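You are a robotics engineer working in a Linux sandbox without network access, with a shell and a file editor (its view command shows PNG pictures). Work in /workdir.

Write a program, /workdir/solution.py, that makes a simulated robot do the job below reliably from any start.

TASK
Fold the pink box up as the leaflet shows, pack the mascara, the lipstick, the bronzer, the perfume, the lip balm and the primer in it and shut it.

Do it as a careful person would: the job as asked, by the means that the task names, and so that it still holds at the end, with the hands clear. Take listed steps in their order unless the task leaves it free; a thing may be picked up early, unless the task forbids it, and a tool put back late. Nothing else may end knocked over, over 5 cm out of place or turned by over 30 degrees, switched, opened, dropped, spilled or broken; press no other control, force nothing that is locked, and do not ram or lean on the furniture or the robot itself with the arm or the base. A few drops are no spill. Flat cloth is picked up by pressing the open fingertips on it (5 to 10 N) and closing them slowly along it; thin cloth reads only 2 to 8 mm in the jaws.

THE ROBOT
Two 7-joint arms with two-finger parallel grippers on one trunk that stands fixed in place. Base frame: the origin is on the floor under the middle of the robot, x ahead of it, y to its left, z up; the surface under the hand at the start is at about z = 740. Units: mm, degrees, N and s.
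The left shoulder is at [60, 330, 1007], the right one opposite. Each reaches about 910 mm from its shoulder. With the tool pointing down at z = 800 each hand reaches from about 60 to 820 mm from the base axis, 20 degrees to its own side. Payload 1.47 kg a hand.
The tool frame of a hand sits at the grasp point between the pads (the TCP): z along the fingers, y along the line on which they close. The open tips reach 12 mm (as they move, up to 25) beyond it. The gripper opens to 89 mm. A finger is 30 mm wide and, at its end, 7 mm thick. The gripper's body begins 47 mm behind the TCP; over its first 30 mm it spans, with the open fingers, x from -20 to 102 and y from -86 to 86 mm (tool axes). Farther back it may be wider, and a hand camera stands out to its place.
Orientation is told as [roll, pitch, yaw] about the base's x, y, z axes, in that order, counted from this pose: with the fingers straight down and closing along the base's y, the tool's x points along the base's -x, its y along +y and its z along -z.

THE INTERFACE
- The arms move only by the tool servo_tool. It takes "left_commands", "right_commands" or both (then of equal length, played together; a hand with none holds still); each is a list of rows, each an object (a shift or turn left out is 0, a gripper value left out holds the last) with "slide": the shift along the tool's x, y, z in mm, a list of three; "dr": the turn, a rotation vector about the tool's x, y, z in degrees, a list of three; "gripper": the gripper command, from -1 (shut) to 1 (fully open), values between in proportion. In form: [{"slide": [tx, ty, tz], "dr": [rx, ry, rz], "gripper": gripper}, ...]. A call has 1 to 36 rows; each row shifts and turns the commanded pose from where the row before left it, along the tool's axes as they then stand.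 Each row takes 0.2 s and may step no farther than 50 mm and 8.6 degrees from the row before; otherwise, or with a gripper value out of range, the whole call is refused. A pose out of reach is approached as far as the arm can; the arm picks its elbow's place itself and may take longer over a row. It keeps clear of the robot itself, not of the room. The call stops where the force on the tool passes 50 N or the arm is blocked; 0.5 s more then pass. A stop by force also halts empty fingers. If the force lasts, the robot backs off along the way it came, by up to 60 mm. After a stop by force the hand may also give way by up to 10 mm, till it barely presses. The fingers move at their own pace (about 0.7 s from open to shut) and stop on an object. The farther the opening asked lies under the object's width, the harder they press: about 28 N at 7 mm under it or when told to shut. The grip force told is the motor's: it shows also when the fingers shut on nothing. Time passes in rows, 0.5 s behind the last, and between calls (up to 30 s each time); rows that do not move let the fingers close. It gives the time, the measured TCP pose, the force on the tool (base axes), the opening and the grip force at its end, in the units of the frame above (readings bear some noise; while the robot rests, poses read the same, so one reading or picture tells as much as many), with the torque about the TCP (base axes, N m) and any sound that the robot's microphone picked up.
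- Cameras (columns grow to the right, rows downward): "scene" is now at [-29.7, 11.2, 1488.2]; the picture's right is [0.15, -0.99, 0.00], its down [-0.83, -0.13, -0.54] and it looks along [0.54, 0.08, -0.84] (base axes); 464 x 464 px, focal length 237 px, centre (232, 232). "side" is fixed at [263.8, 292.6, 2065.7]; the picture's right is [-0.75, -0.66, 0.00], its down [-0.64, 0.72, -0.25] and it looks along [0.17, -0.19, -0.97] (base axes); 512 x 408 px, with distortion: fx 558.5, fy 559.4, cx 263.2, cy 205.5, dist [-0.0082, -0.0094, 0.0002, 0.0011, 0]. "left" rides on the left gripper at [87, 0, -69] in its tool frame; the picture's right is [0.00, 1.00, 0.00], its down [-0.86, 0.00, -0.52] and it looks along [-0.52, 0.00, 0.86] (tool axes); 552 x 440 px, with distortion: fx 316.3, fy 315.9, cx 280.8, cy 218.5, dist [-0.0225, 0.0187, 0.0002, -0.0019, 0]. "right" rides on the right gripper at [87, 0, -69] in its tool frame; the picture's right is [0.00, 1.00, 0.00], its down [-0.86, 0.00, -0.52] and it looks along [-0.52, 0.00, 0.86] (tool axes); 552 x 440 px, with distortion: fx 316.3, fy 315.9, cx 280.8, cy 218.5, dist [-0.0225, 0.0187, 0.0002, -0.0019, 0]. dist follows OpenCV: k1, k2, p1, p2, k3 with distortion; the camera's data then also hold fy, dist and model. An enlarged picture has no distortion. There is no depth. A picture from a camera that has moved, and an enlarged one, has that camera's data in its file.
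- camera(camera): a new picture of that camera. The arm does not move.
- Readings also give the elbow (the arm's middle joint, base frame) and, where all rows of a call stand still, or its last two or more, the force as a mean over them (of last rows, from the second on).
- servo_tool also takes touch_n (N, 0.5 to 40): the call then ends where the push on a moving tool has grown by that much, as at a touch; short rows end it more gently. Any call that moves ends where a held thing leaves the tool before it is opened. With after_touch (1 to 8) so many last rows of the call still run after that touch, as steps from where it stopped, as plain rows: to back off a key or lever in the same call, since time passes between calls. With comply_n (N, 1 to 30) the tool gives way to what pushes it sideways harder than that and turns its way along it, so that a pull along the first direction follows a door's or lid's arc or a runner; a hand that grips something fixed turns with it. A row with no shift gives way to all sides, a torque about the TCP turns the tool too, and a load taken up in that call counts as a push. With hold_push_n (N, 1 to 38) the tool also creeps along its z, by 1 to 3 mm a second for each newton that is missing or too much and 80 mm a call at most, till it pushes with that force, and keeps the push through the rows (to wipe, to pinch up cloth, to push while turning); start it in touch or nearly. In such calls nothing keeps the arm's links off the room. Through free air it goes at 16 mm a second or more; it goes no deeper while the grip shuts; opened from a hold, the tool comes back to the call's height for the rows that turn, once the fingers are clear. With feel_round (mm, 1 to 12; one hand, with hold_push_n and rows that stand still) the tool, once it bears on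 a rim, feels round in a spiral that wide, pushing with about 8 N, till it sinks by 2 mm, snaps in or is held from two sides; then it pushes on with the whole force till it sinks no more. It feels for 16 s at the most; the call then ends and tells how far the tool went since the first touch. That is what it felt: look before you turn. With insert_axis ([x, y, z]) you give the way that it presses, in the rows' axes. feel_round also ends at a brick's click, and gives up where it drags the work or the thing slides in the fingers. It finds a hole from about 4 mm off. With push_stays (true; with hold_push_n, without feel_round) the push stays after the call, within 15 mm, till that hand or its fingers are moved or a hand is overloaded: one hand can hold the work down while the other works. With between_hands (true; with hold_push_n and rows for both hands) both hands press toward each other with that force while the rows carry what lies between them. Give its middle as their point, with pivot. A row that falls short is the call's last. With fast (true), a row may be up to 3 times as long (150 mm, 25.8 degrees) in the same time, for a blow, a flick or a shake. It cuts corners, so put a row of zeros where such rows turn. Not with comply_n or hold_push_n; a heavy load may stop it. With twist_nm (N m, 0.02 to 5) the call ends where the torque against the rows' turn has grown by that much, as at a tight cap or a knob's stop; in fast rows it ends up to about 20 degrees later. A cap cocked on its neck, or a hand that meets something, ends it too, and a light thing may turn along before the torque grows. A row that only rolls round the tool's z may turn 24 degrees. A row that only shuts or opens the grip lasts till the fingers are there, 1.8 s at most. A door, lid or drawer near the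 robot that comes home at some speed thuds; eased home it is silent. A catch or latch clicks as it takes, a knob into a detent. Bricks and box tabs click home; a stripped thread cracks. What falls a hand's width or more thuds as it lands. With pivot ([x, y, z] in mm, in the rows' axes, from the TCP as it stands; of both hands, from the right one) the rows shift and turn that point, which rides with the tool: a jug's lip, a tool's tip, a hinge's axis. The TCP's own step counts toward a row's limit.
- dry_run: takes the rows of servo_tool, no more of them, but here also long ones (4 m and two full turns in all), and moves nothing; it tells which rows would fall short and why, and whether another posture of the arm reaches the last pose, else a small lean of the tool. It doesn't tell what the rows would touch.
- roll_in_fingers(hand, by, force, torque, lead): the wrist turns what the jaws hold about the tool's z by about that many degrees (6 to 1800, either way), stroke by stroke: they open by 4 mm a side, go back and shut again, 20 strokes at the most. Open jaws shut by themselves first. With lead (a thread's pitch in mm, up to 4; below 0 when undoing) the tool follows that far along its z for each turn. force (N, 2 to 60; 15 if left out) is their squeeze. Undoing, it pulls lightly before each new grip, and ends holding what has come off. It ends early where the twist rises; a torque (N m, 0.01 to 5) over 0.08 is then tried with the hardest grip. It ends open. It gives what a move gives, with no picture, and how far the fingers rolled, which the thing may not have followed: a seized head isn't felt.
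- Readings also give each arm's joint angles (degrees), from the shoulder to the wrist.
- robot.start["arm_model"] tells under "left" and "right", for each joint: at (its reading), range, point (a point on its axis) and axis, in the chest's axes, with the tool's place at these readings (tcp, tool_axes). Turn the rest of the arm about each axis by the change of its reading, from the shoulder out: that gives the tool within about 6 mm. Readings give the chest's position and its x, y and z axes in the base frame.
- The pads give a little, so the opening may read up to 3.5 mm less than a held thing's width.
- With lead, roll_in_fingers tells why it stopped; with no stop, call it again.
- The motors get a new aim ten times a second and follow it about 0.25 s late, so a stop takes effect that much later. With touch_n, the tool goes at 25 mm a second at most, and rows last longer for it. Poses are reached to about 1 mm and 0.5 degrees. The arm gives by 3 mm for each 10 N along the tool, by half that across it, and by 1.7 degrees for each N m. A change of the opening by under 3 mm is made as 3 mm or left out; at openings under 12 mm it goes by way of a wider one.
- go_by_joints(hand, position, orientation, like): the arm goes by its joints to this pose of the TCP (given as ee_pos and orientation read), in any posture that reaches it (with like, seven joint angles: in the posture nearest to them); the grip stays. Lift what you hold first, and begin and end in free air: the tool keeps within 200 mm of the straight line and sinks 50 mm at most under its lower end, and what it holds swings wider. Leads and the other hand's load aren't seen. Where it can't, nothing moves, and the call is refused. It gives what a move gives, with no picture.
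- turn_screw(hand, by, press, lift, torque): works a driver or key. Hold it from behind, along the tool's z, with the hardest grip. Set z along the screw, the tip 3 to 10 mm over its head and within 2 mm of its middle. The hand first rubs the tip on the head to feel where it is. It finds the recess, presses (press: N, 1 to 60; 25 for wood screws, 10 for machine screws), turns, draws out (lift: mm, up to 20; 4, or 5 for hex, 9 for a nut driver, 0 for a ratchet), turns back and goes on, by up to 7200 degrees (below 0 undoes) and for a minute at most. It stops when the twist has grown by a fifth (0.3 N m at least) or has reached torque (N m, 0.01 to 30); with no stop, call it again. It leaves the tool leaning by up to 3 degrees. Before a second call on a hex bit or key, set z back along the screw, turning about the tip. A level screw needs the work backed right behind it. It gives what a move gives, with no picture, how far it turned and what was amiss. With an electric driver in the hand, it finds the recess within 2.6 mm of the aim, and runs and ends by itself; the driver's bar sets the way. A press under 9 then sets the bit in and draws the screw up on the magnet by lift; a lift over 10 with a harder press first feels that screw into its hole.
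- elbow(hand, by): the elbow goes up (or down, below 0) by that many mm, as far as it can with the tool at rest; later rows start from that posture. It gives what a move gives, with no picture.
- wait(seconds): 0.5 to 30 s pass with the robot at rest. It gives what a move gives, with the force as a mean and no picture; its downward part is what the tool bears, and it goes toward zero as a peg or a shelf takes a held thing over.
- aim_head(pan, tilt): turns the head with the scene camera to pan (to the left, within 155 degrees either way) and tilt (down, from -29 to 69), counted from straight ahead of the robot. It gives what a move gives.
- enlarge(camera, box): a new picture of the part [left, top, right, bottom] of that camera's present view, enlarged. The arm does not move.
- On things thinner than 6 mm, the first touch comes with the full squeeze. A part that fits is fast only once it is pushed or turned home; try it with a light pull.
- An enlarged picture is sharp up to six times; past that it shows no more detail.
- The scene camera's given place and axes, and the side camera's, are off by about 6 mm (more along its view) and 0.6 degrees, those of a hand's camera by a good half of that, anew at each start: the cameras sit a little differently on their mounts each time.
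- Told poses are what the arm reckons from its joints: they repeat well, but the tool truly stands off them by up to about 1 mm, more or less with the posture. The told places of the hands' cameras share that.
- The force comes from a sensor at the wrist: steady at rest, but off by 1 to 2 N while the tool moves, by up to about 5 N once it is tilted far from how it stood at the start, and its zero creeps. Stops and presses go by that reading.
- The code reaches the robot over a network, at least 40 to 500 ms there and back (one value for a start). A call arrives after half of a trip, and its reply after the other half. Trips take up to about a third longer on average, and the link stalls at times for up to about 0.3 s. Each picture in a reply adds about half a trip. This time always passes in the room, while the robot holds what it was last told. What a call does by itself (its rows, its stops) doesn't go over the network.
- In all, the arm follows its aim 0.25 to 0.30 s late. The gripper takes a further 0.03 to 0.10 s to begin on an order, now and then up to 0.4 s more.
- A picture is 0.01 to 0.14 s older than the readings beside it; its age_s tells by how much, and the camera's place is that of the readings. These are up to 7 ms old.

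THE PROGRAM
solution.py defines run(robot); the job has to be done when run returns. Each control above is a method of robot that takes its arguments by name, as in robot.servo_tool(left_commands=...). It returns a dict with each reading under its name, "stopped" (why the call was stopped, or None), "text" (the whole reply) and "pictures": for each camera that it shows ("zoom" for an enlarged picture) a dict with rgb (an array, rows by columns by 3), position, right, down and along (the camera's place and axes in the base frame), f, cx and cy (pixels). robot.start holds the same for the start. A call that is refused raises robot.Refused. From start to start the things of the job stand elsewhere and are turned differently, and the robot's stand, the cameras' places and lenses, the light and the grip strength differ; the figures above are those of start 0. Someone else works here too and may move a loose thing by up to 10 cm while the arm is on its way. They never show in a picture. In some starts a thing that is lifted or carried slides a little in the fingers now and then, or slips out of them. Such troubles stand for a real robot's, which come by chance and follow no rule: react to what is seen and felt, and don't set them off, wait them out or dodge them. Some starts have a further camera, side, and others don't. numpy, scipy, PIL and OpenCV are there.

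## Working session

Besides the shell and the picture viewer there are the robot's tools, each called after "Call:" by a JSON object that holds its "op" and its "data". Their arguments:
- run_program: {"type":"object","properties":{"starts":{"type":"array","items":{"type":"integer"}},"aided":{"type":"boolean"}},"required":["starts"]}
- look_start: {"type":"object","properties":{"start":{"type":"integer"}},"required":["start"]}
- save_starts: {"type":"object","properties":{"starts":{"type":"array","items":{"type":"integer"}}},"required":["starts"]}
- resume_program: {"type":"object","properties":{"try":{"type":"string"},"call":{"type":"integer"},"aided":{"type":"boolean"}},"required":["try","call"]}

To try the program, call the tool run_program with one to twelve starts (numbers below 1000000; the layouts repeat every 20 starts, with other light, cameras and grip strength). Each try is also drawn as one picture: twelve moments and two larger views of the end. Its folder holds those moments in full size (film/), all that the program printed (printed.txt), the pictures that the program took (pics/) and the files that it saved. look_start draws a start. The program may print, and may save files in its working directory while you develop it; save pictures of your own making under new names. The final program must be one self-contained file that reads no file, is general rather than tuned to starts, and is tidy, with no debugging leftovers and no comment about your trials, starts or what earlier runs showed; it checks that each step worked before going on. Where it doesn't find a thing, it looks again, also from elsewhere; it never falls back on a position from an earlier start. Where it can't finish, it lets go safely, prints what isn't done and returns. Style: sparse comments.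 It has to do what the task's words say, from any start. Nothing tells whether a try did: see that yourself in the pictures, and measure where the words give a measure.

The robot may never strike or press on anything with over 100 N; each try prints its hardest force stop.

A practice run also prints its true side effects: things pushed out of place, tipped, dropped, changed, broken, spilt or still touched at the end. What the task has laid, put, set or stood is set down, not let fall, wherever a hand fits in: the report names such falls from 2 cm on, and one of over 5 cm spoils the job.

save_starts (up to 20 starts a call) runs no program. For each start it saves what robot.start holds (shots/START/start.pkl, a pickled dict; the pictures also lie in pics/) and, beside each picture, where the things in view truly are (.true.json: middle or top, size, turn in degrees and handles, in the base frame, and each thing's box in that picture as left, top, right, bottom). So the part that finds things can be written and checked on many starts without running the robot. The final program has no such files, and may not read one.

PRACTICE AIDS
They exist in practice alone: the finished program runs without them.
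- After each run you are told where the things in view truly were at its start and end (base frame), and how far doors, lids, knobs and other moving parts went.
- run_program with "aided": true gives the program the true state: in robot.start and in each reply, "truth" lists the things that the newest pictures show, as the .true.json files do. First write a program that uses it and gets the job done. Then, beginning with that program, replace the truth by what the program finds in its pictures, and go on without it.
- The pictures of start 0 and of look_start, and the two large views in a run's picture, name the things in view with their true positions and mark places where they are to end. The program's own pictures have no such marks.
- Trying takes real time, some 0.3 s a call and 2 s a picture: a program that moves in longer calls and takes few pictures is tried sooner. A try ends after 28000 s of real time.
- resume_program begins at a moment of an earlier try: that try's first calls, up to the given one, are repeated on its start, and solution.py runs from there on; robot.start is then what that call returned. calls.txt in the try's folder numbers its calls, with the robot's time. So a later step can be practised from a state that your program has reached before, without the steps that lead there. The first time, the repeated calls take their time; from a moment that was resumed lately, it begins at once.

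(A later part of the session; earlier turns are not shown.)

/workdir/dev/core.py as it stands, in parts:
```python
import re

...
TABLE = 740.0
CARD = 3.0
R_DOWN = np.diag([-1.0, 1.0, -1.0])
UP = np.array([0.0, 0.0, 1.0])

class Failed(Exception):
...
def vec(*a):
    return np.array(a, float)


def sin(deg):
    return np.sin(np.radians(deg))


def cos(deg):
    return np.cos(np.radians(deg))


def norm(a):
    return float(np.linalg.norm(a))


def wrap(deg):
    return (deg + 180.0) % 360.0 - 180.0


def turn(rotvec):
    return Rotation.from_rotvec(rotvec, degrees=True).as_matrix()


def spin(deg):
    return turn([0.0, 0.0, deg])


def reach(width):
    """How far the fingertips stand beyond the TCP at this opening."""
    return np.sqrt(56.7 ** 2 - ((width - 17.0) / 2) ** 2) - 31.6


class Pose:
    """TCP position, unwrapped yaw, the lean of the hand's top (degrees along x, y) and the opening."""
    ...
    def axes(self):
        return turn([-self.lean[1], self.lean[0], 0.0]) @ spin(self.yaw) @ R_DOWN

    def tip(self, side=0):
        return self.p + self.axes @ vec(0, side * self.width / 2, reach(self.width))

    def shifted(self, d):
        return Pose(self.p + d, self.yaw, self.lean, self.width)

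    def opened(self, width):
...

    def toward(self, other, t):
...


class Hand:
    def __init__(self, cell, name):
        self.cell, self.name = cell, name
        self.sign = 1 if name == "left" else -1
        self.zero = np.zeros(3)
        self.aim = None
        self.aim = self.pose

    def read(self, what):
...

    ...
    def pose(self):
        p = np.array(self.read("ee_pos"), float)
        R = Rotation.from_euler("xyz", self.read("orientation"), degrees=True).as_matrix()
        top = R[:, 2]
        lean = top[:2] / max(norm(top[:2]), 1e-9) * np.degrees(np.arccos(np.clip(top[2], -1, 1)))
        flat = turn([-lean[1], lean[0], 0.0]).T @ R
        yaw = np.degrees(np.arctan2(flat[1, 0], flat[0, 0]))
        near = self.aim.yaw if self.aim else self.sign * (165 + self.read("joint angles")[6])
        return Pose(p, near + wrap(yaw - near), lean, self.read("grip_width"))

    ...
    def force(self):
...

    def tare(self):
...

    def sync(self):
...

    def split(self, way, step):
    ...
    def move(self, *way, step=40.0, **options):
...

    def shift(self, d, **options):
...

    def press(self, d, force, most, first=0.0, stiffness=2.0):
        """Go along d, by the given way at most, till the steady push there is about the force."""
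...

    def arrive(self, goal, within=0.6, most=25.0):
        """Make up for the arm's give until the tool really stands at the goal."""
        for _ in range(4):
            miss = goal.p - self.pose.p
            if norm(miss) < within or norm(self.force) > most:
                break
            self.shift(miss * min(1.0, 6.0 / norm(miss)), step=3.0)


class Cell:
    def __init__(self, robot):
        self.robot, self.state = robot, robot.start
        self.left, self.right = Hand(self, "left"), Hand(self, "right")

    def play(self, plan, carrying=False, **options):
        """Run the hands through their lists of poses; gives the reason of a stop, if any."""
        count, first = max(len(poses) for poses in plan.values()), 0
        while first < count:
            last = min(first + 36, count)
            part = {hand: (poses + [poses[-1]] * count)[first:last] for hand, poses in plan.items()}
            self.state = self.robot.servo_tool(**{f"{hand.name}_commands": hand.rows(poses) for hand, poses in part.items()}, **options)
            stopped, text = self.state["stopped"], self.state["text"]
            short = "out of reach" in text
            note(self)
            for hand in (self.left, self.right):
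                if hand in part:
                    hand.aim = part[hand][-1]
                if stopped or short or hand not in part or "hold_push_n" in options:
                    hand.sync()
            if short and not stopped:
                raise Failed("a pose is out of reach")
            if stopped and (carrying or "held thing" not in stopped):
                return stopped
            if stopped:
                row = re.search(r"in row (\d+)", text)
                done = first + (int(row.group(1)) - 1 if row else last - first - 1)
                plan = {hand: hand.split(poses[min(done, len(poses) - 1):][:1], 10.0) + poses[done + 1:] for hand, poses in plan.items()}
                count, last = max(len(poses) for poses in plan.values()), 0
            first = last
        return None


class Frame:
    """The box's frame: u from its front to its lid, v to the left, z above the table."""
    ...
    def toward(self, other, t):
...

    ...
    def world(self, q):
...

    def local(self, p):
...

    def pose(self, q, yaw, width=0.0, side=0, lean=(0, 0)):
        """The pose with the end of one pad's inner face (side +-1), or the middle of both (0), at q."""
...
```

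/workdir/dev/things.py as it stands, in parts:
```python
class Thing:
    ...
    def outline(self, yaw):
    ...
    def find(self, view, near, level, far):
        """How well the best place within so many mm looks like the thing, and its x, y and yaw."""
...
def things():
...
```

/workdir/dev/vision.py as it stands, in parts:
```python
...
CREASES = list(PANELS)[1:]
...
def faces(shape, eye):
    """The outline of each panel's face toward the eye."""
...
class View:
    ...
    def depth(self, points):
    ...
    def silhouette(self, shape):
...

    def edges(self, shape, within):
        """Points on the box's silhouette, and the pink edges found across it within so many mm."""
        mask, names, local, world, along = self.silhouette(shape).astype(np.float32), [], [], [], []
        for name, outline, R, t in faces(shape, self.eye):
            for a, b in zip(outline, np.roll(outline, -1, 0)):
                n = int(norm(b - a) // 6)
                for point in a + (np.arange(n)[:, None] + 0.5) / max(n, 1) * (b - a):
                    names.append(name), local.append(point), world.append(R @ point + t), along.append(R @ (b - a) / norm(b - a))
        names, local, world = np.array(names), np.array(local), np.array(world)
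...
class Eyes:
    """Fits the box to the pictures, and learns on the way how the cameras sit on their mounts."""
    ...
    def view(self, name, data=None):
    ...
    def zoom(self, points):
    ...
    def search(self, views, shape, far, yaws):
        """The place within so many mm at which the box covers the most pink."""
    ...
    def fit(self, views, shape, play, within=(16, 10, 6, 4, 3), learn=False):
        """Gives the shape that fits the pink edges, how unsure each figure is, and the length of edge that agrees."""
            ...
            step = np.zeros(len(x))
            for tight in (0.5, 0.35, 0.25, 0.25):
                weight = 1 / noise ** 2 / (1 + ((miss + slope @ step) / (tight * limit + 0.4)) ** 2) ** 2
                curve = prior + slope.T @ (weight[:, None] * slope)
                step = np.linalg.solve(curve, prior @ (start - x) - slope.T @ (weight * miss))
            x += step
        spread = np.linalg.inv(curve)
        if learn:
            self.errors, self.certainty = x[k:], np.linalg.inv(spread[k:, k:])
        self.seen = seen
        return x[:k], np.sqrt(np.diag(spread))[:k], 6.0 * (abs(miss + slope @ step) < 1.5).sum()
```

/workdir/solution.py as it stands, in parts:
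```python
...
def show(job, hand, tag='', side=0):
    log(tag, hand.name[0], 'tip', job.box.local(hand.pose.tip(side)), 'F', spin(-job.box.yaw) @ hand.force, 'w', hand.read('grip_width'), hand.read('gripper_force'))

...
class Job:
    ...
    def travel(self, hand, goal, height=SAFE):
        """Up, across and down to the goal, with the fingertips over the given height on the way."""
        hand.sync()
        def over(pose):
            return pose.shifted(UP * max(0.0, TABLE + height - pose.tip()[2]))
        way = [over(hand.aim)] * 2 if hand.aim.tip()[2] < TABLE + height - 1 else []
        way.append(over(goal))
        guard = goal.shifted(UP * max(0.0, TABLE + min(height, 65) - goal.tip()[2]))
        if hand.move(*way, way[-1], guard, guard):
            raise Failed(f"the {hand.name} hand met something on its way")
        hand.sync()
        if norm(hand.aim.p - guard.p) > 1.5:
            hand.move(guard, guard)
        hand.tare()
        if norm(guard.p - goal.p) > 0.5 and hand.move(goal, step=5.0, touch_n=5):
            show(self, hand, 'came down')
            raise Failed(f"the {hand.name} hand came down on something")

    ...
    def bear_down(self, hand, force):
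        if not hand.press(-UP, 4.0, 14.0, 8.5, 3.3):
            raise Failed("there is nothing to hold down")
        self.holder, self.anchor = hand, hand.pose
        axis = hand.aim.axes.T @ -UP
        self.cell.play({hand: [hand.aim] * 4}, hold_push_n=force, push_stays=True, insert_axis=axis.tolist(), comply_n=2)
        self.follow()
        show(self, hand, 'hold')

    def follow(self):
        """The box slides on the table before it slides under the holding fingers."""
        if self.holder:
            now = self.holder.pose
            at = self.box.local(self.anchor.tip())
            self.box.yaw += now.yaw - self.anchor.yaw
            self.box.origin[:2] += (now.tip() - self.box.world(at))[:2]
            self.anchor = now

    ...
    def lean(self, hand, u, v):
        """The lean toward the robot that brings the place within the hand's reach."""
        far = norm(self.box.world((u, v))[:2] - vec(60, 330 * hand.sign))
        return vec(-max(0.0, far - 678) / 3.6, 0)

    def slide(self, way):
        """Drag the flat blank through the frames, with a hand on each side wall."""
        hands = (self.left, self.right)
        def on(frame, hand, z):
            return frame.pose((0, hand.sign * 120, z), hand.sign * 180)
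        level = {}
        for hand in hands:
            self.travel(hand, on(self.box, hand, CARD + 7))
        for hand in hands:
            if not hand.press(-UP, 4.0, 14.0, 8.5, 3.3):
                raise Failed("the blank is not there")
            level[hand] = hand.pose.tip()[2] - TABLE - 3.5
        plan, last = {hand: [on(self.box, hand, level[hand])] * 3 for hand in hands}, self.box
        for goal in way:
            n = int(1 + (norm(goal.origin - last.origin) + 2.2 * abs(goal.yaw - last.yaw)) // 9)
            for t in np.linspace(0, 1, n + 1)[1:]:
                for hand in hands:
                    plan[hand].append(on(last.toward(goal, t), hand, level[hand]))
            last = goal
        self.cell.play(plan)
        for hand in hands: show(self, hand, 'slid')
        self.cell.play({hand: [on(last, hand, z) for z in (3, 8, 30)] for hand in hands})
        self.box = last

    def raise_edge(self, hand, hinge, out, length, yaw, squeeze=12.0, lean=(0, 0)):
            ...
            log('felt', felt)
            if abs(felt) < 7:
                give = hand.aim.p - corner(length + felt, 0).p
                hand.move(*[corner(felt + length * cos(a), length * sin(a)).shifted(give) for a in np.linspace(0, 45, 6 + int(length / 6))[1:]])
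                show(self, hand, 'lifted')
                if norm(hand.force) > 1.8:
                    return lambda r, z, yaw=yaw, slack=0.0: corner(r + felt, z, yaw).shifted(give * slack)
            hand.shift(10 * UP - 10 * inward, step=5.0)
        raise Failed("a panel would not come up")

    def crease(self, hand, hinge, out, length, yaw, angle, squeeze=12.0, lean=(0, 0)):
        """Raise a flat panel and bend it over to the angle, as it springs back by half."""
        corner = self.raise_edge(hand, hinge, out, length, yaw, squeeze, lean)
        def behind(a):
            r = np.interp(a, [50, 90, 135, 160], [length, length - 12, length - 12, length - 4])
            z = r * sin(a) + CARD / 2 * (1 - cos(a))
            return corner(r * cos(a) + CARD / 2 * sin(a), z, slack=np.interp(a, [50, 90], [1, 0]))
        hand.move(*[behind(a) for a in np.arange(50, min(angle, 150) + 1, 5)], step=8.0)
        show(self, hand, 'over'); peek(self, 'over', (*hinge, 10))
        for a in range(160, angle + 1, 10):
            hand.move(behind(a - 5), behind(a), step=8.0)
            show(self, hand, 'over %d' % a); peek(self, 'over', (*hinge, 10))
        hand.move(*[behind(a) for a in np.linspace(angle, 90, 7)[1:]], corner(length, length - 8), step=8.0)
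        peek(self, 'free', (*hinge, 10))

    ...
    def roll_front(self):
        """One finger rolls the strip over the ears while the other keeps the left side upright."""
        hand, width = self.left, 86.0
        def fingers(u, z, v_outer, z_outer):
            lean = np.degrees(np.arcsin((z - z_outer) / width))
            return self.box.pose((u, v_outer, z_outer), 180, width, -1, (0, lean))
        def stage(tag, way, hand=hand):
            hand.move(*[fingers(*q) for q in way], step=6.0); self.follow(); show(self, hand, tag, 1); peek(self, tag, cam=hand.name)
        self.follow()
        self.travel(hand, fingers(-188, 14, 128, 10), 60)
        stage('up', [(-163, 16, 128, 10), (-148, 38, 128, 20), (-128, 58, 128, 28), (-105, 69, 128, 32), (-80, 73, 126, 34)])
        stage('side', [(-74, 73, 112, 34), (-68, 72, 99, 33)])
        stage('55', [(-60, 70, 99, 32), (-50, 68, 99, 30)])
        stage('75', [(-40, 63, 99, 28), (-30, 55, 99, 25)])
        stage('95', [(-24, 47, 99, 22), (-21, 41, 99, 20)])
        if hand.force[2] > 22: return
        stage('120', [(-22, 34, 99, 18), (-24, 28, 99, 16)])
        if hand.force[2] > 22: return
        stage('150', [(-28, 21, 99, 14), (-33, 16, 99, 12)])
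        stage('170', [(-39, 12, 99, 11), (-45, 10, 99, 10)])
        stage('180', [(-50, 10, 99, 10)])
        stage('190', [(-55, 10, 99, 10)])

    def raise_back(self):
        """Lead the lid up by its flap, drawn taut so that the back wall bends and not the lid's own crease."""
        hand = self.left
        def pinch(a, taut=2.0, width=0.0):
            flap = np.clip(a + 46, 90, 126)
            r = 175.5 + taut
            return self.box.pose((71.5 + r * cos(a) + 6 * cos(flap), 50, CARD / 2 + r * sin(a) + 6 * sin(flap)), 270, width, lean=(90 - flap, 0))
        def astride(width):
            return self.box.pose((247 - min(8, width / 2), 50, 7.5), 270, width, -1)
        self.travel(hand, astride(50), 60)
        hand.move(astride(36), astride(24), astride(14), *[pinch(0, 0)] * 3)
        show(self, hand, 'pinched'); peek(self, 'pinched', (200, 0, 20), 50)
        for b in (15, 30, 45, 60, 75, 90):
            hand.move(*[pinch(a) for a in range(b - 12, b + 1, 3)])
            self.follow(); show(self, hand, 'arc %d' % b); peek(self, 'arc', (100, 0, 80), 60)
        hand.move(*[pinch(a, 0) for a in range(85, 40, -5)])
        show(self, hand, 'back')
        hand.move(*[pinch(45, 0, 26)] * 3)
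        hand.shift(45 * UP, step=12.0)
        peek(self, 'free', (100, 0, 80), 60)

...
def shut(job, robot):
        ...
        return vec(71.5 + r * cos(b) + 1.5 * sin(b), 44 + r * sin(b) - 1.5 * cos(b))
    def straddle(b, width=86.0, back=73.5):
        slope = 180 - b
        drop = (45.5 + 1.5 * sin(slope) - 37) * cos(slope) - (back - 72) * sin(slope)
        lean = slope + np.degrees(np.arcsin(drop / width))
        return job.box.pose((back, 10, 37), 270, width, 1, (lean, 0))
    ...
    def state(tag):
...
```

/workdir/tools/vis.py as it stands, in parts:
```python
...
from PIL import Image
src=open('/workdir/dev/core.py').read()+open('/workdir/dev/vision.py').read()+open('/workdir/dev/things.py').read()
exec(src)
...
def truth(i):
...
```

```bash
cd /workdir && cp -r dev dev_old && python3 - <<'E'
p='/workdir/dev/core.py'; s=open(p).read()
s=s.replace('''        self.zero = np.zeros(3)
        self.aim = None
        self.aim = self.pose
''','''        self.shoulder = vec(60, 330 * self.sign)
        self.zero = np.zeros(3)
        self.aim = Pose((0, 0, 0), 0, width=OPEN)
        self.sync()
''')
s=s.replace('''        near = self.aim.yaw if self.aim else self.sign * (165 + self.read("joint angles")[6])
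        return Pose(p, near + wrap(yaw - near), lean, self.read("grip_width"))''','''        return Pose(p, self.aim.yaw + wrap(yaw - self.aim.yaw), lean, self.read("grip_width"))''')
s=s.replace('''CARD = 3.0
''','''CARD = 3.0
OPEN = 89.0
''')
a=s.index("    def arrive("); b=s.index("class Cell")
s=s[:a]+'''    def unwind(self, p):
        """Go by the joints to a posture with the elbow out and the wrist in the middle of its turn."""
        like = (49, -9, -20, 117, -3, 72, 30) if self.sign > 0 else (20, -22, -2, 127, -1, 75, 18)
        self.cell.state = self.cell.robot.go_by_joints(hand=self.name, position=list(p), orientation=[0, 0, 180], like=list(like))
        self.aim.yaw = self.sign * 180.0
        self.sync()


'''+s[b:]
s=s.replace('''        self.robot, self.state = robot, robot.start
''','''        self.robot, self.state, self.clicks = robot, robot.start, 0
''')
s=s.replace('''            note(self)
''','''            self.clicks += sum(line.count("click") for line in text.splitlines() if line.startswith("heard"))
            note(self)  #D
''')
open(p,'w').write(s)

p='/workdir/dev/vision.py'; s=open(p).read()
s=s.replace('''        self.seen = seen
''','''        self.seen = seen  #D
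''')
s=s.replace('''            self.errors, self.certainty = x[k:], np.linalg.inv(spread[k:, k:])
''','''            self.errors, self.certainty = x[k:], np.linalg.inv(spread[k:, k:] + np.diag(vec(*[0.3, 0.3, 0.3, 0.02, 0.02, 0.02] * 3) ** 2))
''')
s=s.replace('''    def edges(self, shape, within):''','''    def stray(self, shape):
        """The area of pink, in square mm, that shows where the flat blank would lie but the shape does not."""
        scale = self.depth(vec(*shape[:2], TABLE)) / self.data["f"]
        if scale < 0.1:
            return 0.0
        rim = cv2.distanceTransform(1 - self.silhouette(shape), cv2.DIST_L2, 3) * scale
        beside = (rim > 7) & (self.silhouette(np.pad(shape[:3], (0, len(CREASES)))) > 0)
        return float((beside & (self.pink > 0.7)).sum() * scale ** 2)

    def edges(self, shape, within):''')
open(p,'w').write(s)
E
cat > dev/fold.py <<'E'


SAFE = 110.0
FACE, PAD = 15.5, 6.5
PITCH = 14.0
SIDES = {1: "left", -1: "right"}
WORLD = Frame(0, 0, 0)


class Job:
    def __init__(self, robot):
        self.cell, self.eyes = Cell(robot), Eyes(robot)
        self.left, self.right = self.cell.left, self.cell.right
        self.hands = {1: self.left, -1: self.right}
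        self.board, self.items = things()
        self.box, self.nearest = None, None
        self.expected, self.seen = dict.fromkeys(CREASES, (0.0, 0.4)), dict.fromkeys(CREASES, 0.0)
        self.holder, self.anchor, self.held = None, None, None

    # Looking

    @property
    def shape(self):
        return vec(*self.box.origin[:2], self.box.yaw, *[angle for angle, _ in self.expected.values()])

    def expect(self, name, angle, play=7.0):
        self.expected[name] = angle, play

    def look(self, learn=False):
        shape = self.shape
        points = np.vstack([outline @ R.T + t for _, outline, R, t in faces(shape, UP)])
        views = [self.eyes.zoom(np.vstack([points - 20, points + 20])), self.eyes.view("left"), self.eyes.view("right")]
        fitted, doubt, agreed = self.eyes.fit(views, shape, [play for _, play in self.expected.values()], learn=learn)
        fitted = judge(self, views, fitted, doubt, agreed)  #D
        self.box, self.seen = Frame(*fitted[:3]), dict(zip(CREASES, fitted[3:]))
        if self.holder:
            self.anchor = self.holder.pose
        return views

    def check(self, name, least):
        self.look()
        if self.seen[name] < least:
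            raise Failed(f"the {name} stands at {self.seen[name]:.0f} degrees only")

    def survey(self):
        flat = vec(490, 150, 0, *[0] * len(CREASES))
        shape, _, _ = self.eyes.fit(self.eyes.first, self.eyes.search(self.eyes.first, flat, 200, range(-60, 61, 4)),
                                    [0.4] * len(CREASES), learn=True)
        self.box = Frame(*shape[:3])
        self.find_board(self.eyes.first)
        self.left.unwind((min(self.box.origin[0] + 110, 640), self.box.origin[1] + 20, TABLE + 280))
        self.right.unwind(self.lookout(self.board.at).p)
        self.find_board(self.look(learn=True))
        self.nearest = min((outline @ R.T + t)[:, 0].min() for _, outline, R, t in faces(self.shape, UP))
        log('nearest', self.nearest)  #D

    def lookout(self, at):
        return Pose((min(at[0] + 60, 630), at[1], TABLE + 280), -180, width=OPEN)

    def find_board(self, views):
        score, self.board.at = max((self.board.find(view, vec(500, -120), 0, 200) for view in views), key=lambda found: found[0])
        log('board', round(score, 2), self.board.at)  #D

    # Moving and holding

    def travel(self, hand, goal, height=SAFE):
        """Up, across and down to the goal, with the fingertips over the given height on the way."""
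        hand.sync()
        def over(pose):
            return pose.shifted(UP * max(0.0, TABLE + height - pose.tip()[2]))
        way = [over(hand.aim)] * 2 if hand.aim.tip()[2] < TABLE + height - 1 else []
        way.append(over(goal))
        guard = goal.shifted(UP * max(0.0, TABLE + min(height, 65) - goal.tip()[2]))
        if hand.move(*way, way[-1], guard, guard):
            raise Failed(f"the {hand.name} hand met something on its way")
        hand.sync()
        if norm(hand.aim.p - guard.p) > 1.5:
            hand.move(guard, guard)
        hand.tare()
        if norm(guard.p - goal.p) > 0.5 and hand.move(goal, step=5.0, touch_n=5):
            show(self, hand, 'came down')  #D
            raise Failed(f"the {hand.name} hand came down on something")

    def lean(self, hand, u, v):
        """The lean toward the robot that brings the place within the hand's reach."""
        return vec(-max(0.0, norm(self.box.world((u, v))[:2] - hand.shoulder) - 678) / 3.6, 0)

    def stand_by(self, hand, u, yaw, height=SAFE):
        v = hand.sign * 205
        self.travel(hand, self.box.pose((u, v, 130), yaw, lean=self.lean(hand, u + 20, v)), height)

    def hold(self, hand, u, v, yaw, lean=(0, 0), level=CARD, other=None):
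        """Pin the box to the table, with the other hand standing by as told."""
        if self.held == (hand, u, v):
            return
        self.let_go()
        self.stand_by(self.hands[-hand.sign], *other)
        self.travel(hand, self.box.pose((u, v, level + 7), yaw, lean=lean))
        self.bear_down(hand, u, v, 32.0)

    def hold_wall(self):
        """Pinch the right side upright and pin the bottom beside it."""
        hand, u, v = self.right, 10, -101
        if self.held == (hand, u, v):
            return
        self.let_go()
        self.stand_by(self.left, 0, 270)
        def astride(out, width):
            return self.box.pose((u, v - out, CARD + 7), -180, width)
        self.travel(hand, astride(13, 60))
        hand.move(astride(9, 44), astride(5, 28), astride(2, 16), *[astride(0, 0)] * 3)
        show(self, hand, 'pinched')  #D
        if hand.read("grip_width") < 1:
            raise Failed("the right side is not between the fingers")
        self.expect("right side", 89, 2)
        self.bear_down(hand, u, v, 30.0)

    def bear_down(self, hand, u, v, force):
        if not hand.press(-UP, 4.0, 14.0, 8.5, 3.3):
            raise Failed("there is nothing to hold down")
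        self.holder, self.anchor, self.held = hand, hand.pose, (hand, u, v)
        axis = hand.aim.axes.T @ -UP
        self.cell.play({hand: [hand.aim] * 4}, hold_push_n=force, push_stays=True, insert_axis=axis.tolist(), comply_n=2)
        self.follow()
        self.look(learn=self.expected["front"][0] == 0)
        show(self, hand, 'hold')  #D
        if norm(self.box.local(hand.pose.tip())[:2] - (u, v)) > 12:
            raise Failed("the box has moved")

    def follow(self):
        """The box slides on the table before it slides under the holding fingers."""
        if self.holder:
            now = self.holder.pose
            at = self.box.local(self.anchor.tip())
            self.box.yaw += now.yaw - self.anchor.yaw
            self.box.origin[:2] += (now.tip() - self.box.world(at))[:2]
            self.anchor = now

    def ease(self):
        hand = self.holder
        hand.sync()
        for _ in range(4):
            if hand.force[2] < 4:
                break
            hand.shift(hand.force[2] / 3.5 * UP, step=3.0)
        self.follow()
        self.holder, self.held = None, None

    def let_go(self):
        hand = self.holder
        if hand:
            if hand.read("grip_width") > 1:
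                self.ease()
                hand.move(*[hand.aim.opened(26)] * 4)
            self.holder, self.held = None, None
            hand.sync()
            hand.move(hand.aim.shifted(12 * UP), hand.aim.shifted(18 * UP), hand.aim.shifted(30 * UP), step=6.0)

    def slide(self, goal):
        """Drag the flat blank with a hand on each of its sides."""
        def on(frame, hand, z):
            return frame.pose((0, hand.sign * 120, z), hand.sign * 180)
        level = {}
        for hand in self.hands.values():
            self.travel(hand, on(self.box, hand, CARD + 7), 65)
        for hand in self.hands.values():
            if not hand.press(-UP, 4.0, 14.0, 8.5, 3.3):
                raise Failed("the blank is not there")
            level[hand] = hand.pose.tip()[2] - TABLE - 3.5
        n = int(1 + (norm(goal.origin - self.box.origin) + 2.2 * abs(goal.yaw - self.box.yaw)) // 9)
        way = [self.box.toward(goal, t) for t in (0, 0, *np.linspace(0, 1.1, n + 1))]
        self.cell.play({hand: [on(frame, hand, level[hand]) for frame in way] for hand in level})
        self.cell.play({hand: [on(way[-1], hand, z) for z in (3, 8, 30, 70, 110)] for hand in level})
        self.box = self.box.toward(goal, 0.92)

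    def drag(self, goal):
        """Take the box along by its right side."""
        hand = self.right
        self.hold_wall()
        self.ease()
        at, yaw = self.box.local(hand.aim.tip()), hand.aim.yaw - self.box.yaw
        hand.move(goal.pose(at + UP, yaw), step=10.0)
        hand.move(*[hand.aim.opened(26)] * 4)
        hand.shift(30 * UP, step=10.0)
        self.box = goal

    # Folding

    def lay_out(self):
        """Bring the blank square to the robot, clear of the board and within both hands' reach."""
        goal = Frame(455, max(222.0, (self.board.at[:2] + self.board.outline(self.board.at[2]))[:, 1].max() + 185), 0)
        for _ in range(5):
            miss = self.box.origin - goal.origin
            if abs(miss[0]) < 6 and -3 < miss[1] < 8 and abs(self.box.yaw) < 2.5:
                return
            self.slide(goal)
            self.look(learn=True)
        raise Failed("the blank does not follow the hands")

    def raise_edge(self, hand, hinge, out, length, yaw, squeeze=12.0, lean=(0, 0)):
        """Raise a flat panel to 45 degrees by friction on its cut edge. Gives the poses for the fingers' leading corner."""
        hinge, out = vec(*hinge, 0), vec(*out, 0)
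        def corner(r, z):
            return self.box.pose(hinge + out * (r + FACE) + z * UP, yaw, lean=lean)
        for attempt in range(4):
            self.follow()
            self.travel(hand, corner(length + 6, 7), SAFE if attempt == 0 else 60)
            hand.press(-UP, 2.0, 9.0, 7.0, 3.3)
            show(self, hand, 'table')  #D
            inward = -self.box.way(out)
            hand.shift(9 * inward, step=2.5)
            for _ in range(8):
                missing = squeeze * (1 + 0.15 * attempt) + hand.force @ inward + 0.7 * max(0.0, hand.force[2])
                if missing < 1.5:
                    break
                hand.shift(min(4.0, missing / 2.2) * inward + np.clip((hand.force[2] - 3.0) / 5.0, -0.4, 1.0) * UP, step=2.0)
            self.follow()
            felt = (self.box.local(hand.pose.tip()) - hinge) @ out - FACE - length
            show(self, hand, 'edge felt %.1f' % felt)  #D
            if abs(felt) < 7:
                give = hand.aim.p - corner(length + felt, 0).p
                hand.move(*[corner(felt + length * cos(a), length * sin(a)).shifted(give) for a in np.linspace(0, 45, 6 + int(length / 6))[1:]])
                show(self, hand, 'lifted')  #D
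                if norm(hand.force) > 1.8:
                    return lambda r, z, slack=0.0: corner(r + felt, z).shifted(give * slack)
            hand.shift(10 * UP - 10 * inward, step=5.0)
        raise Failed("a panel would not come up")

    def crease(self, hand, hinge, out, length, yaw, angle, squeeze=12.0, lean=(0, 0)):
        """Raise a flat panel and bend it over to the angle, as it springs back by half."""
        corner = self.raise_edge(hand, hinge, out, length, yaw, squeeze, lean)
        def behind(a):
            r = np.interp(a, [50, 90, 135, 160], [length, length - 12, length - 12, length - 4])
            return corner(r * cos(a) + CARD / 2 * sin(a), r * sin(a) + CARD / 2 * (1 - cos(a)), np.interp(a, [50, 90], [1, 0]))
        hand.move(*[behind(a) for a in (*range(50, angle + 1, 5), angle)], step=8.0)
        show(self, hand, 'over')  #D
        hand.move(*[behind(a) for a in np.linspace(angle, 90, 7)[1:]], corner(length, length - 8), corner(length + 5, 60), step=8.0)

    def hold_bottom(self, s):
        self.hold(self.hands[s], 0, s * 70, s * 270, other=(0, -s * 270))

    def fold_side(self, s):
        self.hold_bottom(-s)
        self.crease(self.hands[s], (0, s * 101), (0, s), 43.0, s * 270, 150)
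        self.expect(f"{SIDES[s]} side", 73)
        self.check(f"{SIDES[s]} side", 58)

    def fold_ear(self, s, end):
        if s > 0:
            self.hold_wall()
        else:
            self.hold_bottom(1)
        hand, hinge, name = self.hands[s], vec(end * 68.7, s * 104, 11), f"{SIDES[s]} {'back' if end > 0 else 'front'} ear"
        def finger(a, gap=0.0):
            along, normal = vec(end * cos(a), -s * sin(a), 0), vec(end * sin(a), s * cos(a), 0)
            size = max(FACE * abs(normal[1]) + PAD * abs(normal[0]), 8 * abs(normal[1]) + 13 * abs(normal[0]))
            return self.box.pose(hinge + np.interp(a, [0, 90], [30, 36]) * along + (CARD / 2 + size + gap) * normal, s * 270)
        self.follow()
        self.travel(hand, finger(-10, 22), 75)
        hand.move(*[finger(a) for a in np.linspace(-10, 180, 20)], step=10.0)
        show(self, hand, 'ear')  #D
        hand.move(*[finger(a) for a in np.linspace(180, 75, 7)[1:]], finger(75).shifted(64 * UP), step=16.0)
        self.expect(name, 89)
        self.check(name, 72)

    def fold_front(self):
        self.hold_wall()
        self.raise_front()
        self.roll_front()
        self.lock_front()

    def raise_front(self):
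        hand = self.left
        corner = self.raise_edge(hand, (-72, -40), (-1, 0), 89.0, 180, 11.5)
        def lift(a):
            z = np.interp(a, [45, 65], [89, 74]) * sin(a) + CARD / 2 * (1 - cos(a))
            return corner(89 * cos(a) + CARD / 2, z, np.interp(a, [45, 65], [1, 0]))
        hand.move(*[lift(a) for a in (50, 55, 60, 65)], step=8.0)
        show(self, hand, 'up')  #D
        hand.move(corner(60, 52), corner(85, 30), corner(100, 22), step=12.0)
        self.follow()
        for name, angle in (("front", 12), ("top", 18), ("inner", 1)):
            self.expect(name, angle)
        self.look()

    def roll_front(self):
        """One finger rolls the strip over the ears while the other keeps the left side upright."""
        hand, width = self.left, 86.0
        def fingers(u, z, v_outer, z_outer):
            return self.box.pose((u, v_outer, z_outer), 180, width, -1, (0, np.degrees(np.arcsin((z - z_outer) / width))))
        self.travel(hand, fingers(-188, 14, 128, 10), 60)
        for stage in ([(-163, 16, 128, 10), (-148, 38, 128, 20), (-128, 58, 128, 28), (-105, 69, 128, 32), (-80, 73, 126, 34)],
                      [(-74, 73, 112, 34), (-68, 72, 100, 33)],
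                      [(-60, 70, 100, 32), (-50, 68, 100, 30)],
                      [(-40, 63, 100, 28), (-30, 55, 100, 25)],
                      [(-24, 47, 100, 22), (-21, 41, 100, 20)],
                      [(-22, 34, 100, 18), (-24, 28, 100, 16)],
                      [(-28, 21, 100, 14), (-33, 16, 100, 12)],
                      [(-39, 12, 100, 11), (-45, 10, 100, 10)],
                      [(-50, 10, 100, 10), (-55, 10, 100, 10)]):
            stopped = hand.move(*[fingers(*q) for q in stage], step=6.0)
            self.follow()
            show(self, hand, 'roll %d' % stage[-1][0], 1); peek(self, 'roll', 'left')  #D
            if stopped or hand.force[2] > 25:
                raise Failed("the front strip does not roll over")
        hand.press(self.box.way((-0.98, 0, -0.2)), 15.0, 30.0)
        show(self, hand, 'pushed', 1); peek(self, 'pushed', 'left')  #D
        hand.sync()
        hand.move(hand.aim.shifted(self.box.way((10, 6, 0))), hand.aim.shifted(self.box.way((16, 8, 10))), step=5.0)
        hand.shift(60 * UP, step=12.0)
        for name, angle, play in (("front", 90, 2), ("top", 71, 7), ("inner", 108, 7), ("left side", 89, 2)):
            self.expect(name, angle, play)
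        self.follow()
        self.look()

    def lock_front(self):
        hand, self.cell.clicks = self.left, 0
        self.travel(hand, self.box.pose((-68.5, 55, 54), 180), 70)
        hand.press(-UP, 30.0, 22.0, 6.0, 3.3)
        show(self, hand, 'top')  #D
        hand.shift(25 * UP, step=6.0)
        if self.cell.clicks < 2:
            raise Failed("the tabs did not click home")
        for name, angle in (("front", 89), ("top", 86), ("inner", 94)):
            self.expect(name, angle, 2)

    def draw_near(self):
        """Bring the lid within reach, with the box's front no nearer than the blank's lay."""
        self.stand_by(self.left, 100, 270)
        goal = Frame(np.clip(self.nearest + 78, 400, 455), self.box.origin[1], 0)
        if norm(goal.origin - self.box.origin) > 6 or abs(self.box.yaw) > 3:
            self.drag(goal)

    def fold_wing(self, s):
        hand, holder = self.hands[s], self.hands[-s]
        self.hold(holder, 190, -s * 68, -s * 270, self.lean(holder, 190, -s * 68), other=(190, s * 270))
        self.crease(hand, (190, s * 97), (0, s), 33.0, s * 270, 180, lean=self.lean(hand, 190, s * 80))
        self.expect(f"{SIDES[s]} wing", 90)
        self.check(f"{SIDES[s]} wing", 72)

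    def fold_flap(self):
        """The flap is bent to a right angle only: its spring against the front wall keeps the lid shut."""
        self.hold(self.right, 170, 0, 0, (-20, -12), CARD + 5, other=(280, 180))
        self.crease(self.left, (247.5, 5), (1, 0), 33.0, 180, 95, 19.0, self.lean(self.left, 300, 5))
        self.expect("flap", 45)
        self.check("flap", 30)

    def fold_back(self):
        """Lead the lid up by its flap, drawn taut so that the back wall bends and not the lid's own crease."""
        hand = self.left
        self.hold(self.right, -15, -30, 0, (-15, -20), CARD + 7, other=(240, 270))
        def pinch(a, taut=2.0, width=0.0):
            flap, r = np.clip(a + 46, 90, 126), 175.5 + taut
            return self.box.pose((71.5 + r * cos(a) + 6 * cos(flap), 50, CARD / 2 + r * sin(a) + 6 * sin(flap)), 270, width, lean=(90 - flap, 0))
        def astride(width):
            return self.box.pose((247 - min(8, width / 2), 50, 7.5), 270, width, -1)
        self.travel(hand, astride(50), 60)
        hand.move(astride(36), astride(24), astride(14), *[pinch(0, 0)] * 3)
        show(self, hand, 'pinched')  #D
        if hand.read("grip_width") < 1:
            raise Failed("the flap is not between the fingers")
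        for first in range(3, 97, 24):
            hand.move(*[pinch(a) for a in range(first, first + 24, 3)])
            self.follow()
            show(self, hand, 'arc')  #D
        peek(self, 'arc', 'right')  #D
        hand.move(*[pinch(a, 0) for a in range(90, 40, -5)])
        hand.move(*[pinch(45, 0, 26)] * 3)
        hand.shift(45 * UP, step=12.0)
        self.expect("back", 36, 10)
        self.expect("lid", 0, 3)
        self.let_go()
        self.stand_by(hand, 0, 270, 190)
        self.check("back", 20)

    # Packing

    def level(self, at):
        """The height of what lies under this place."""
        for frame, half, level in ((self.box, (71, 101), CARD), (Frame(*self.board.at), (125, 100), self.board.height)):
            if (abs(frame.local(vec(*at[:2], 0))[:2]) < half).all():
                return level
        return 0.0

    def find_items(self, items):
        self.travel(self.right, self.lookout(self.board.at))
        views = self.look()
        self.find_board(views[2:])
        for item in items:
            score, item.at = item.find(views[2], self.board.at, self.board.height, 220)
            told(self, item, score, item.at, 'survey')  #D

    def grip_yaw(self, item):
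        """The turn of the hand that gives the fingers the most room beside the other things."""
        if not item.disc:
            return -150 + wrap(2 * (item.at[2] - 90 * (item.length < 50) + 150)) / 2
        others = [other.at[:2] + other.outline(other.at[2]) for other in self.items if other is not item]
        others = np.vstack([ring + t * (np.roll(ring, 1, 0) - ring) for ring in others for t in np.arange(0, 1, 0.1)]) - item.at[:2]
        def room(yaw):
            return min(12.0, np.max(abs(others @ spin(yaw)[:2, :2]) - (FACE, item.width / 2 + 26), 1).min()) - abs(yaw + 130) / 50
        return max(range(-240, -59, 10), key=room)

    def pack(self, item):
        hand, width = self.right, item.length if item.length < 50 else item.width
        def grasp(z):
            yaw = self.grip_yaw(item)
            return WORLD.pose((*item.at[:2], z), yaw, width, lean=(PITCH * cos(yaw), PITCH * sin(yaw))).opened(width + 26)
        def over_box(u, v, z, opening):
            return self.box.pose((u, v, z), -90, width, lean=(0, -PITCH)).opened(opening)
        level = self.level(item.at)
        self.travel(hand, grasp(95), 85)
        score, item.at = item.find(self.eyes.view("right"), item.at, level, 30)
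        told(self, item, score, item.at, 'hover')  #D
        self.travel(hand, grasp(level + 7), 65)
        hand.move(*[hand.aim.opened(width - 9)] * 2)
        log(item.name, 'grip', hand.read('grip_width'), hand.read('gripper_force'))  #D
        lifted = hand.aim.shifted(55 * UP)
        stopped = hand.move(lifted, lifted, over_box(-5, -170, 70, width - 9), *[over_box(*item.slot, 70, width - 9)] * 2,
                            over_box(*item.slot, 62, width - 9), step=25.0, carrying=True)
        hand.tare()
        stopped = hand.move(over_box(*item.slot, CARD + 3, width - 9), step=5.0, touch_n=3, carrying=True)
        show(self, hand, 'down')  #D
        hand.move(*[hand.aim.opened(width + 7)] * 2)
        hand.move(hand.aim.shifted(20 * UP), *[over_box(*item.slot, 95, width + 7)] * 2, step=15.0)
        score, item.at = item.find(self.eyes.view("right"), self.box.world(item.slot), CARD, 30)
        told(self, item, score, item.at, 'placed %s' % (self.box.local(vec(*item.at[:2], 0))[:2] - item.slot))  #D
        hand.move(over_box(-5, -170, 95, width + 7))

    # Shutting

    def shut(self):
        left, right = self.left, self.right
        def on_lid(back, lid, r, off=1.5):
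            return vec(71.6, 1.5) + 43 * vec(cos(back), sin(back)) + r * vec(cos(back + lid), sin(back + lid)) \
                + off * vec(sin(back + lid), -cos(back + lid))
        def finger(u, z, yaw=192, lean=0):
            size = FACE * abs(cos(yaw)) + PAD * abs(sin(yaw))
            return self.box.pose((u + size * cos(lean), 0, z - size * sin(lean)), yaw, 86, -1, (lean, 0))
        def straddle(slope, back=75.0):
            drop = (8.5 + 1.5 * sin(slope)) * cos(slope) - (back - 72) * sin(slope)
            return self.box.pose((back, 0, 37), 270, 86, 1, (slope + np.degrees(np.arcsin(drop / 86)), 0))
        def bumper(u):
            return self.box.pose((u - FACE * cos(28), 0, 11), 0, 80, lean=(-28, 0))
        def horn(u, z):
            return self.box.pose((u - FACE * cos(22), -10, z - FACE * sin(22)), 0, lean=(-22, 0))
        def on_flap(flap, off=1.5):
            a = 160 + flap
            return on_lid(90, 70, 133, 0) + 23 * vec(cos(a), sin(a)) + off * vec(sin(a), -cos(a))

        self.travel(right, bumper(-95), 90)
        self.look()
        right.move(bumper(-75), step=6.0)
        back, lid = self.seen["back"], self.seen["lid"]
        u, z = on_lid(back, lid, 116)
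        self.travel(left, finger(max(u, on_lid(back, lid, 133)[0]) + 28, z), 190)
        left.tare()
        way = [(a, lid + (12 - lid) * (a - back) / (90 - back), 116) for a in np.linspace(back, 90, 7)]
        left.move(*[finger(*on_lid(*q)) for q in way + [(90, 25, 116), (90, 34, 114), (90, 45, 110), (90, 53, 104)]], step=10.0)
        show(self, left, 'lid', -1); peek(self, 'lid', 'right')  #D
        right.move(bumper(-90), bumper(-115).shifted(30 * UP).opened(0), step=12.0)
        left.move(finger(*on_lid(90, 59, 101), 205, 5), finger(*on_lid(90, 63, 97), 235, 10), finger(*on_lid(90, 67, 88), 270, 20),
                  straddle(22, 79), straddle(20), step=6.0)
        show(self, left, 'straddle', 1); peek(self, 'straddle', 'right')  #D
        right.move(horn(-110, 95), horn(*on_flap(46, 12)), step=15.0)
        right.tare()
        right.move(*[horn(*on_flap(a)) for a in range(47, 96, 6)], step=5.0)
        for _ in range(3):
            span = self.box.local(left.pose.tip(1))[0] - self.box.local(right.pose.tip() - FACE * right.pose.axes[:, 0])[0]
            if abs(span - 132.5) < 0.6:
                break
            right.shift(self.box.way((min(1.2 * (span - 132.5), 6), 0)), step=3.0)
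        show(self, right, 'in %.1f' % span); peek(self, 'in', 'right')  #D
        self.cell.play({left: [straddle(20 - 1.5 * i) for i in range(1, 7)], right: [right.aim.shifted(-2.5 * i * UP) for i in range(1, 7)]})
        left.move(straddle(8), step=3.0)
        show(self, left, 'down', 1); peek(self, 'down', 'right')  #D
        right.move(right.aim.shifted(self.box.way((-12, 0, 4))), right.aim.shifted(self.box.way((-50, 0, 25))), step=6.0)
        left.move(straddle(4, 76), *[straddle(0, 76)] * 3, step=3.0)
        show(self, left, 'shut', 1)  #D
        left.move(left.aim.shifted(self.box.way((2, 0, 12))), step=3.0)
        left.shift(90 * UP)
        for name, angle in (("back", 88), ("lid", 92), ("flap", 87)):
            self.expect(name, angle, 4)
        self.check("lid", 84)

    def steps(self):
        return [("finding the box", self.survey), ("laying the blank out", self.lay_out),
                *[(f"the {SIDES[s]} side", partial(self.fold_side, s)) for s in (1, -1)],
                *[(f"a {SIDES[s]} ear", partial(self.fold_ear, s, end)) for s, end in ((-1, -1), (-1, 1), (1, 1), (1, -1))],
                ("the front wall", self.fold_front), ("drawing the box near", self.draw_near),
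                *[(f"the {SIDES[s]} wing", partial(self.fold_wing, s)) for s in (1, -1)],
                ("the flap", self.fold_flap), ("the back wall", self.fold_back),
                ("finding the things", partial(self.find_items, self.items)),
                *[(f"packing the {item.name}", partial(self.pack, item)) for item in self.items],
                ("shutting the lid", self.shut)]
E
sed -i 's/^import re$/import re\nfrom functools import partial/' dev/core.py
cat > dev/dbg.py <<'E'

np.set_printoptions(suppress=True, precision=1, linewidth=250)
def log(*a):
    with open('log.txt', 'a') as f: print(*a, file=f)
class Proxy:
    def __init__(s, robot, n=0): s.r, s.n, s.start, s.Refused, s.truth, s.pic = robot, n, robot.start, robot.Refused, {}, 0
    def __getattr__(s, name):
        def call(**k):
            s.n += 1
            r = getattr(s.r, name)(**k)
            if name in ('camera', 'enlarge'):
                for t in r.get('truth', []): s.truth[t['name']] = t
            else: s.truth = {}
            return r
        return call
def note(cell):
    t = cell.state['text']
    extra = [l for l in t.split('\n') if not l.startswith(('clock', 'left_', 'right_', 'chest', 'head', 'stops so', 'left joints', 'right joints')) and 'changed by as much as was asked' not in l]
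    if extra: log('   #', ' | '.join(e[:130] for e in extra))
NAMES = {'front wall': 'front', 'wall top': 'top', 'inner wall': 'inner', 'back wall': 'back', 'lid flap': 'flap', 'left lid wing': 'left wing', 'right lid wing': 'right wing'}
def short(n): return ''.join({'left': 'L', 'right': 'R', 'front': 'f', 'back': 'b'}.get(w, w) if ' ' in n else w for w in n.split())
def true_angles(T): return {NAMES.get(n[9:], n[9:]): t['now'] for n, t in T.items() if 'now' in t}
def true_box(T):
    t = T.get('pink box')
    if not t: return None
    yaw = t['yaw'] + 90
    for n in ('pink box front wall', 'pink box back wall'):
        if n in T:
            a = np.array(T[n]['axis']); a = a * np.sign(a[1]); yaw = (yaw + 2 * np.degrees(np.arctan2(-a[0], a[1]))) / 3; break
    return vec(*t['centre'][:2], yaw)
def peek(job, tag, cam):
    if not PEEK: return
    robot = job.cell.robot; robot.camera(camera=cam)
    log('    SEE', tag, 'n=%d' % robot.n, ' '.join('%s=%.0f' % (short(n), a) for n, a in true_angles(robot.truth).items() if abs(a - job.expected[n][0]) > 2.5), true_box(robot.truth))
def show(job, hand, tag='', side=0):
    log('   ', tag, hand.name[0], job.box.local(hand.pose.tip(side)), 'F', spin(-job.box.yaw) @ hand.force, 'w', hand.read('grip_width'))
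def judge(job, views, fitted, doubt, agreed):
    robot = job.cell.robot; T = robot.truth; b = true_box(T); A = true_angles(T)
    ang = ' '.join('%s=%.0f/%s' % (short(n), a, '%.0f' % A[n] if n in A else '?') for n, a in zip(CREASES, fitted[3:]) if abs(a - job.expected[n][0]) > 3 or abs(A.get(n, a) - a) > 3)
    bad = b is not None and (norm(b[:2] - fitted[:2]) > 4 or abs(b[2] - fitted[2]) > 2)
    log('  LOOK' + (' BAD' if bad else ''), 'n=%d' % robot.n, fitted[:3], 'moved', fitted[:3] - job.shape[:3], 'err', None if b is None else fitted[:3] - b, 'sd', doubt[:3], 'L%d' % agreed, 'stray', [int(v.stray(fitted)) for v in views], ang)
    import pickle
    with open('looks.pkl', 'ab') as f: pickle.dump(dict(n=robot.n, shape=job.shape, play=[p for _, p in job.expected.values()], fitted=fitted, box=b, angles=A, errors=job.eyes.errors, certainty=job.eyes.certainty, white=dict(job.eyes.white), eyes=[v.data['position'] for v in views]), f)
    if bad and RESCUE: fitted = vec(*b, *fitted[3:])
    return fitted
def told(job, item, score, at, tag):
    t = job.cell.robot.truth.get(item.name)
    log('   ', item.name, tag, '%.2f' % score, at, 'err', t and vec(*(at[:2] - t['centre'][:2]), 0 if item.disc else wrap(2 * (at[2] - t['yaw'])) / 2))
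def save(job, i):
    import pickle
    P = lambda p: (p.p, p.yaw, p.lean, p.width)
    s = dict(step=i, n=job.cell.robot.n, box=job.box and (*job.box.origin[:2], job.box.yaw), nearest=job.nearest, expected=job.expected, seen=job.seen,
             held=job.held and (job.held[0].sign, *job.held[1:]), aims=[P(h.aim) for h in job.hands.values()], zeros=[h.zero for h in job.hands.values()],
             at=[t.at for t in [job.board] + job.items], errors=job.eyes.errors, certainty=job.eyes.certainty, white=job.eyes.white)
    with open('state%02d.pkl' % i, 'wb') as f: pickle.dump(s, f)
def restore(job, s):
    job.cell.robot.n = s['n']; job.box = Frame(*s['box']); job.nearest = s['nearest']; job.expected = s['expected']; job.seen = s['seen']
    for h, a, z in zip(job.hands.values(), s['aims'], s['zeros']): h.aim, h.zero = Pose(*a), z
    if s['held']: job.holder = job.hands[s['held'][0]]; job.held = (job.holder, *s['held'][1:]); job.anchor = job.holder.pose
    for t, a in zip([job.board] + job.items, s['at']): t.at = a
    job.eyes.errors, job.eyes.certainty, job.eyes.white = s['errors'], s['certainty'], s['white']
E
cat > dev/main.py <<'E'


def run(robot):
    robot = Proxy(robot)  #D
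    job = Job(robot)
    steps = job.steps()
    if STATE: restore(job, STATE)  #D
    for i, (what, step) in enumerate(steps):
        if STATE and i < STATE['step']: continue  #D
        if i > LAST: return  #D
        save(job, i); log('STEP', i, what, 'n=%d t=%.0f' % (robot.n, job.cell.state['clock']))  #D
        try:
            step()
        except (Failed, robot.Refused) as trouble:
            log('FAILED', trouble)  #D
            job.look()  #D
            print(f"Not done, as {trouble}: {', '.join(what for what, _ in steps[i:])}.")
            return
E
cat > tools/mk.py <<'E'
#!/usr/bin/env python3
"""mk.py [final] [state=path] [last=N] [peek=0] [rescue=0]"""
import sys, re, base64, py_compile
o=dict(a.split('=') if '=' in a else (a,'1') for a in sys.argv[1:])
rd=lambda n: open(f'/workdir/dev/{n}.py').read()
if 'final' in o:
    s=''.join(rd(n) for n in ('core','vision','things','fold','main'))
    s=''.join(l for l in s.splitlines(True) if not l.rstrip().endswith('#D'))
else:
    st='None'
    if 'state' in o: st="__import__('pickle').loads(__import__('base64').b64decode(%r))"%base64.b64encode(open(o['state'],'rb').read())
    s=rd('core')+f"\nSTATE={st}\nLAST={o.get('last',99)}\nPEEK={o.get('peek',1)}\nRESCUE={o.get('rescue',1)}\n"+''.join(rd(n) for n in ('dbg','vision','things','fold','main'))
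open('/workdir/solution.py','w').write(s); py_compile.compile('/workdir/solution.py',doraise=True)
E
chmod +x tools/mk.py; tools/mk.py last=8; python3 -m pyflakes solution.py 2>/dev/null | head
```

```text
(no output)
```

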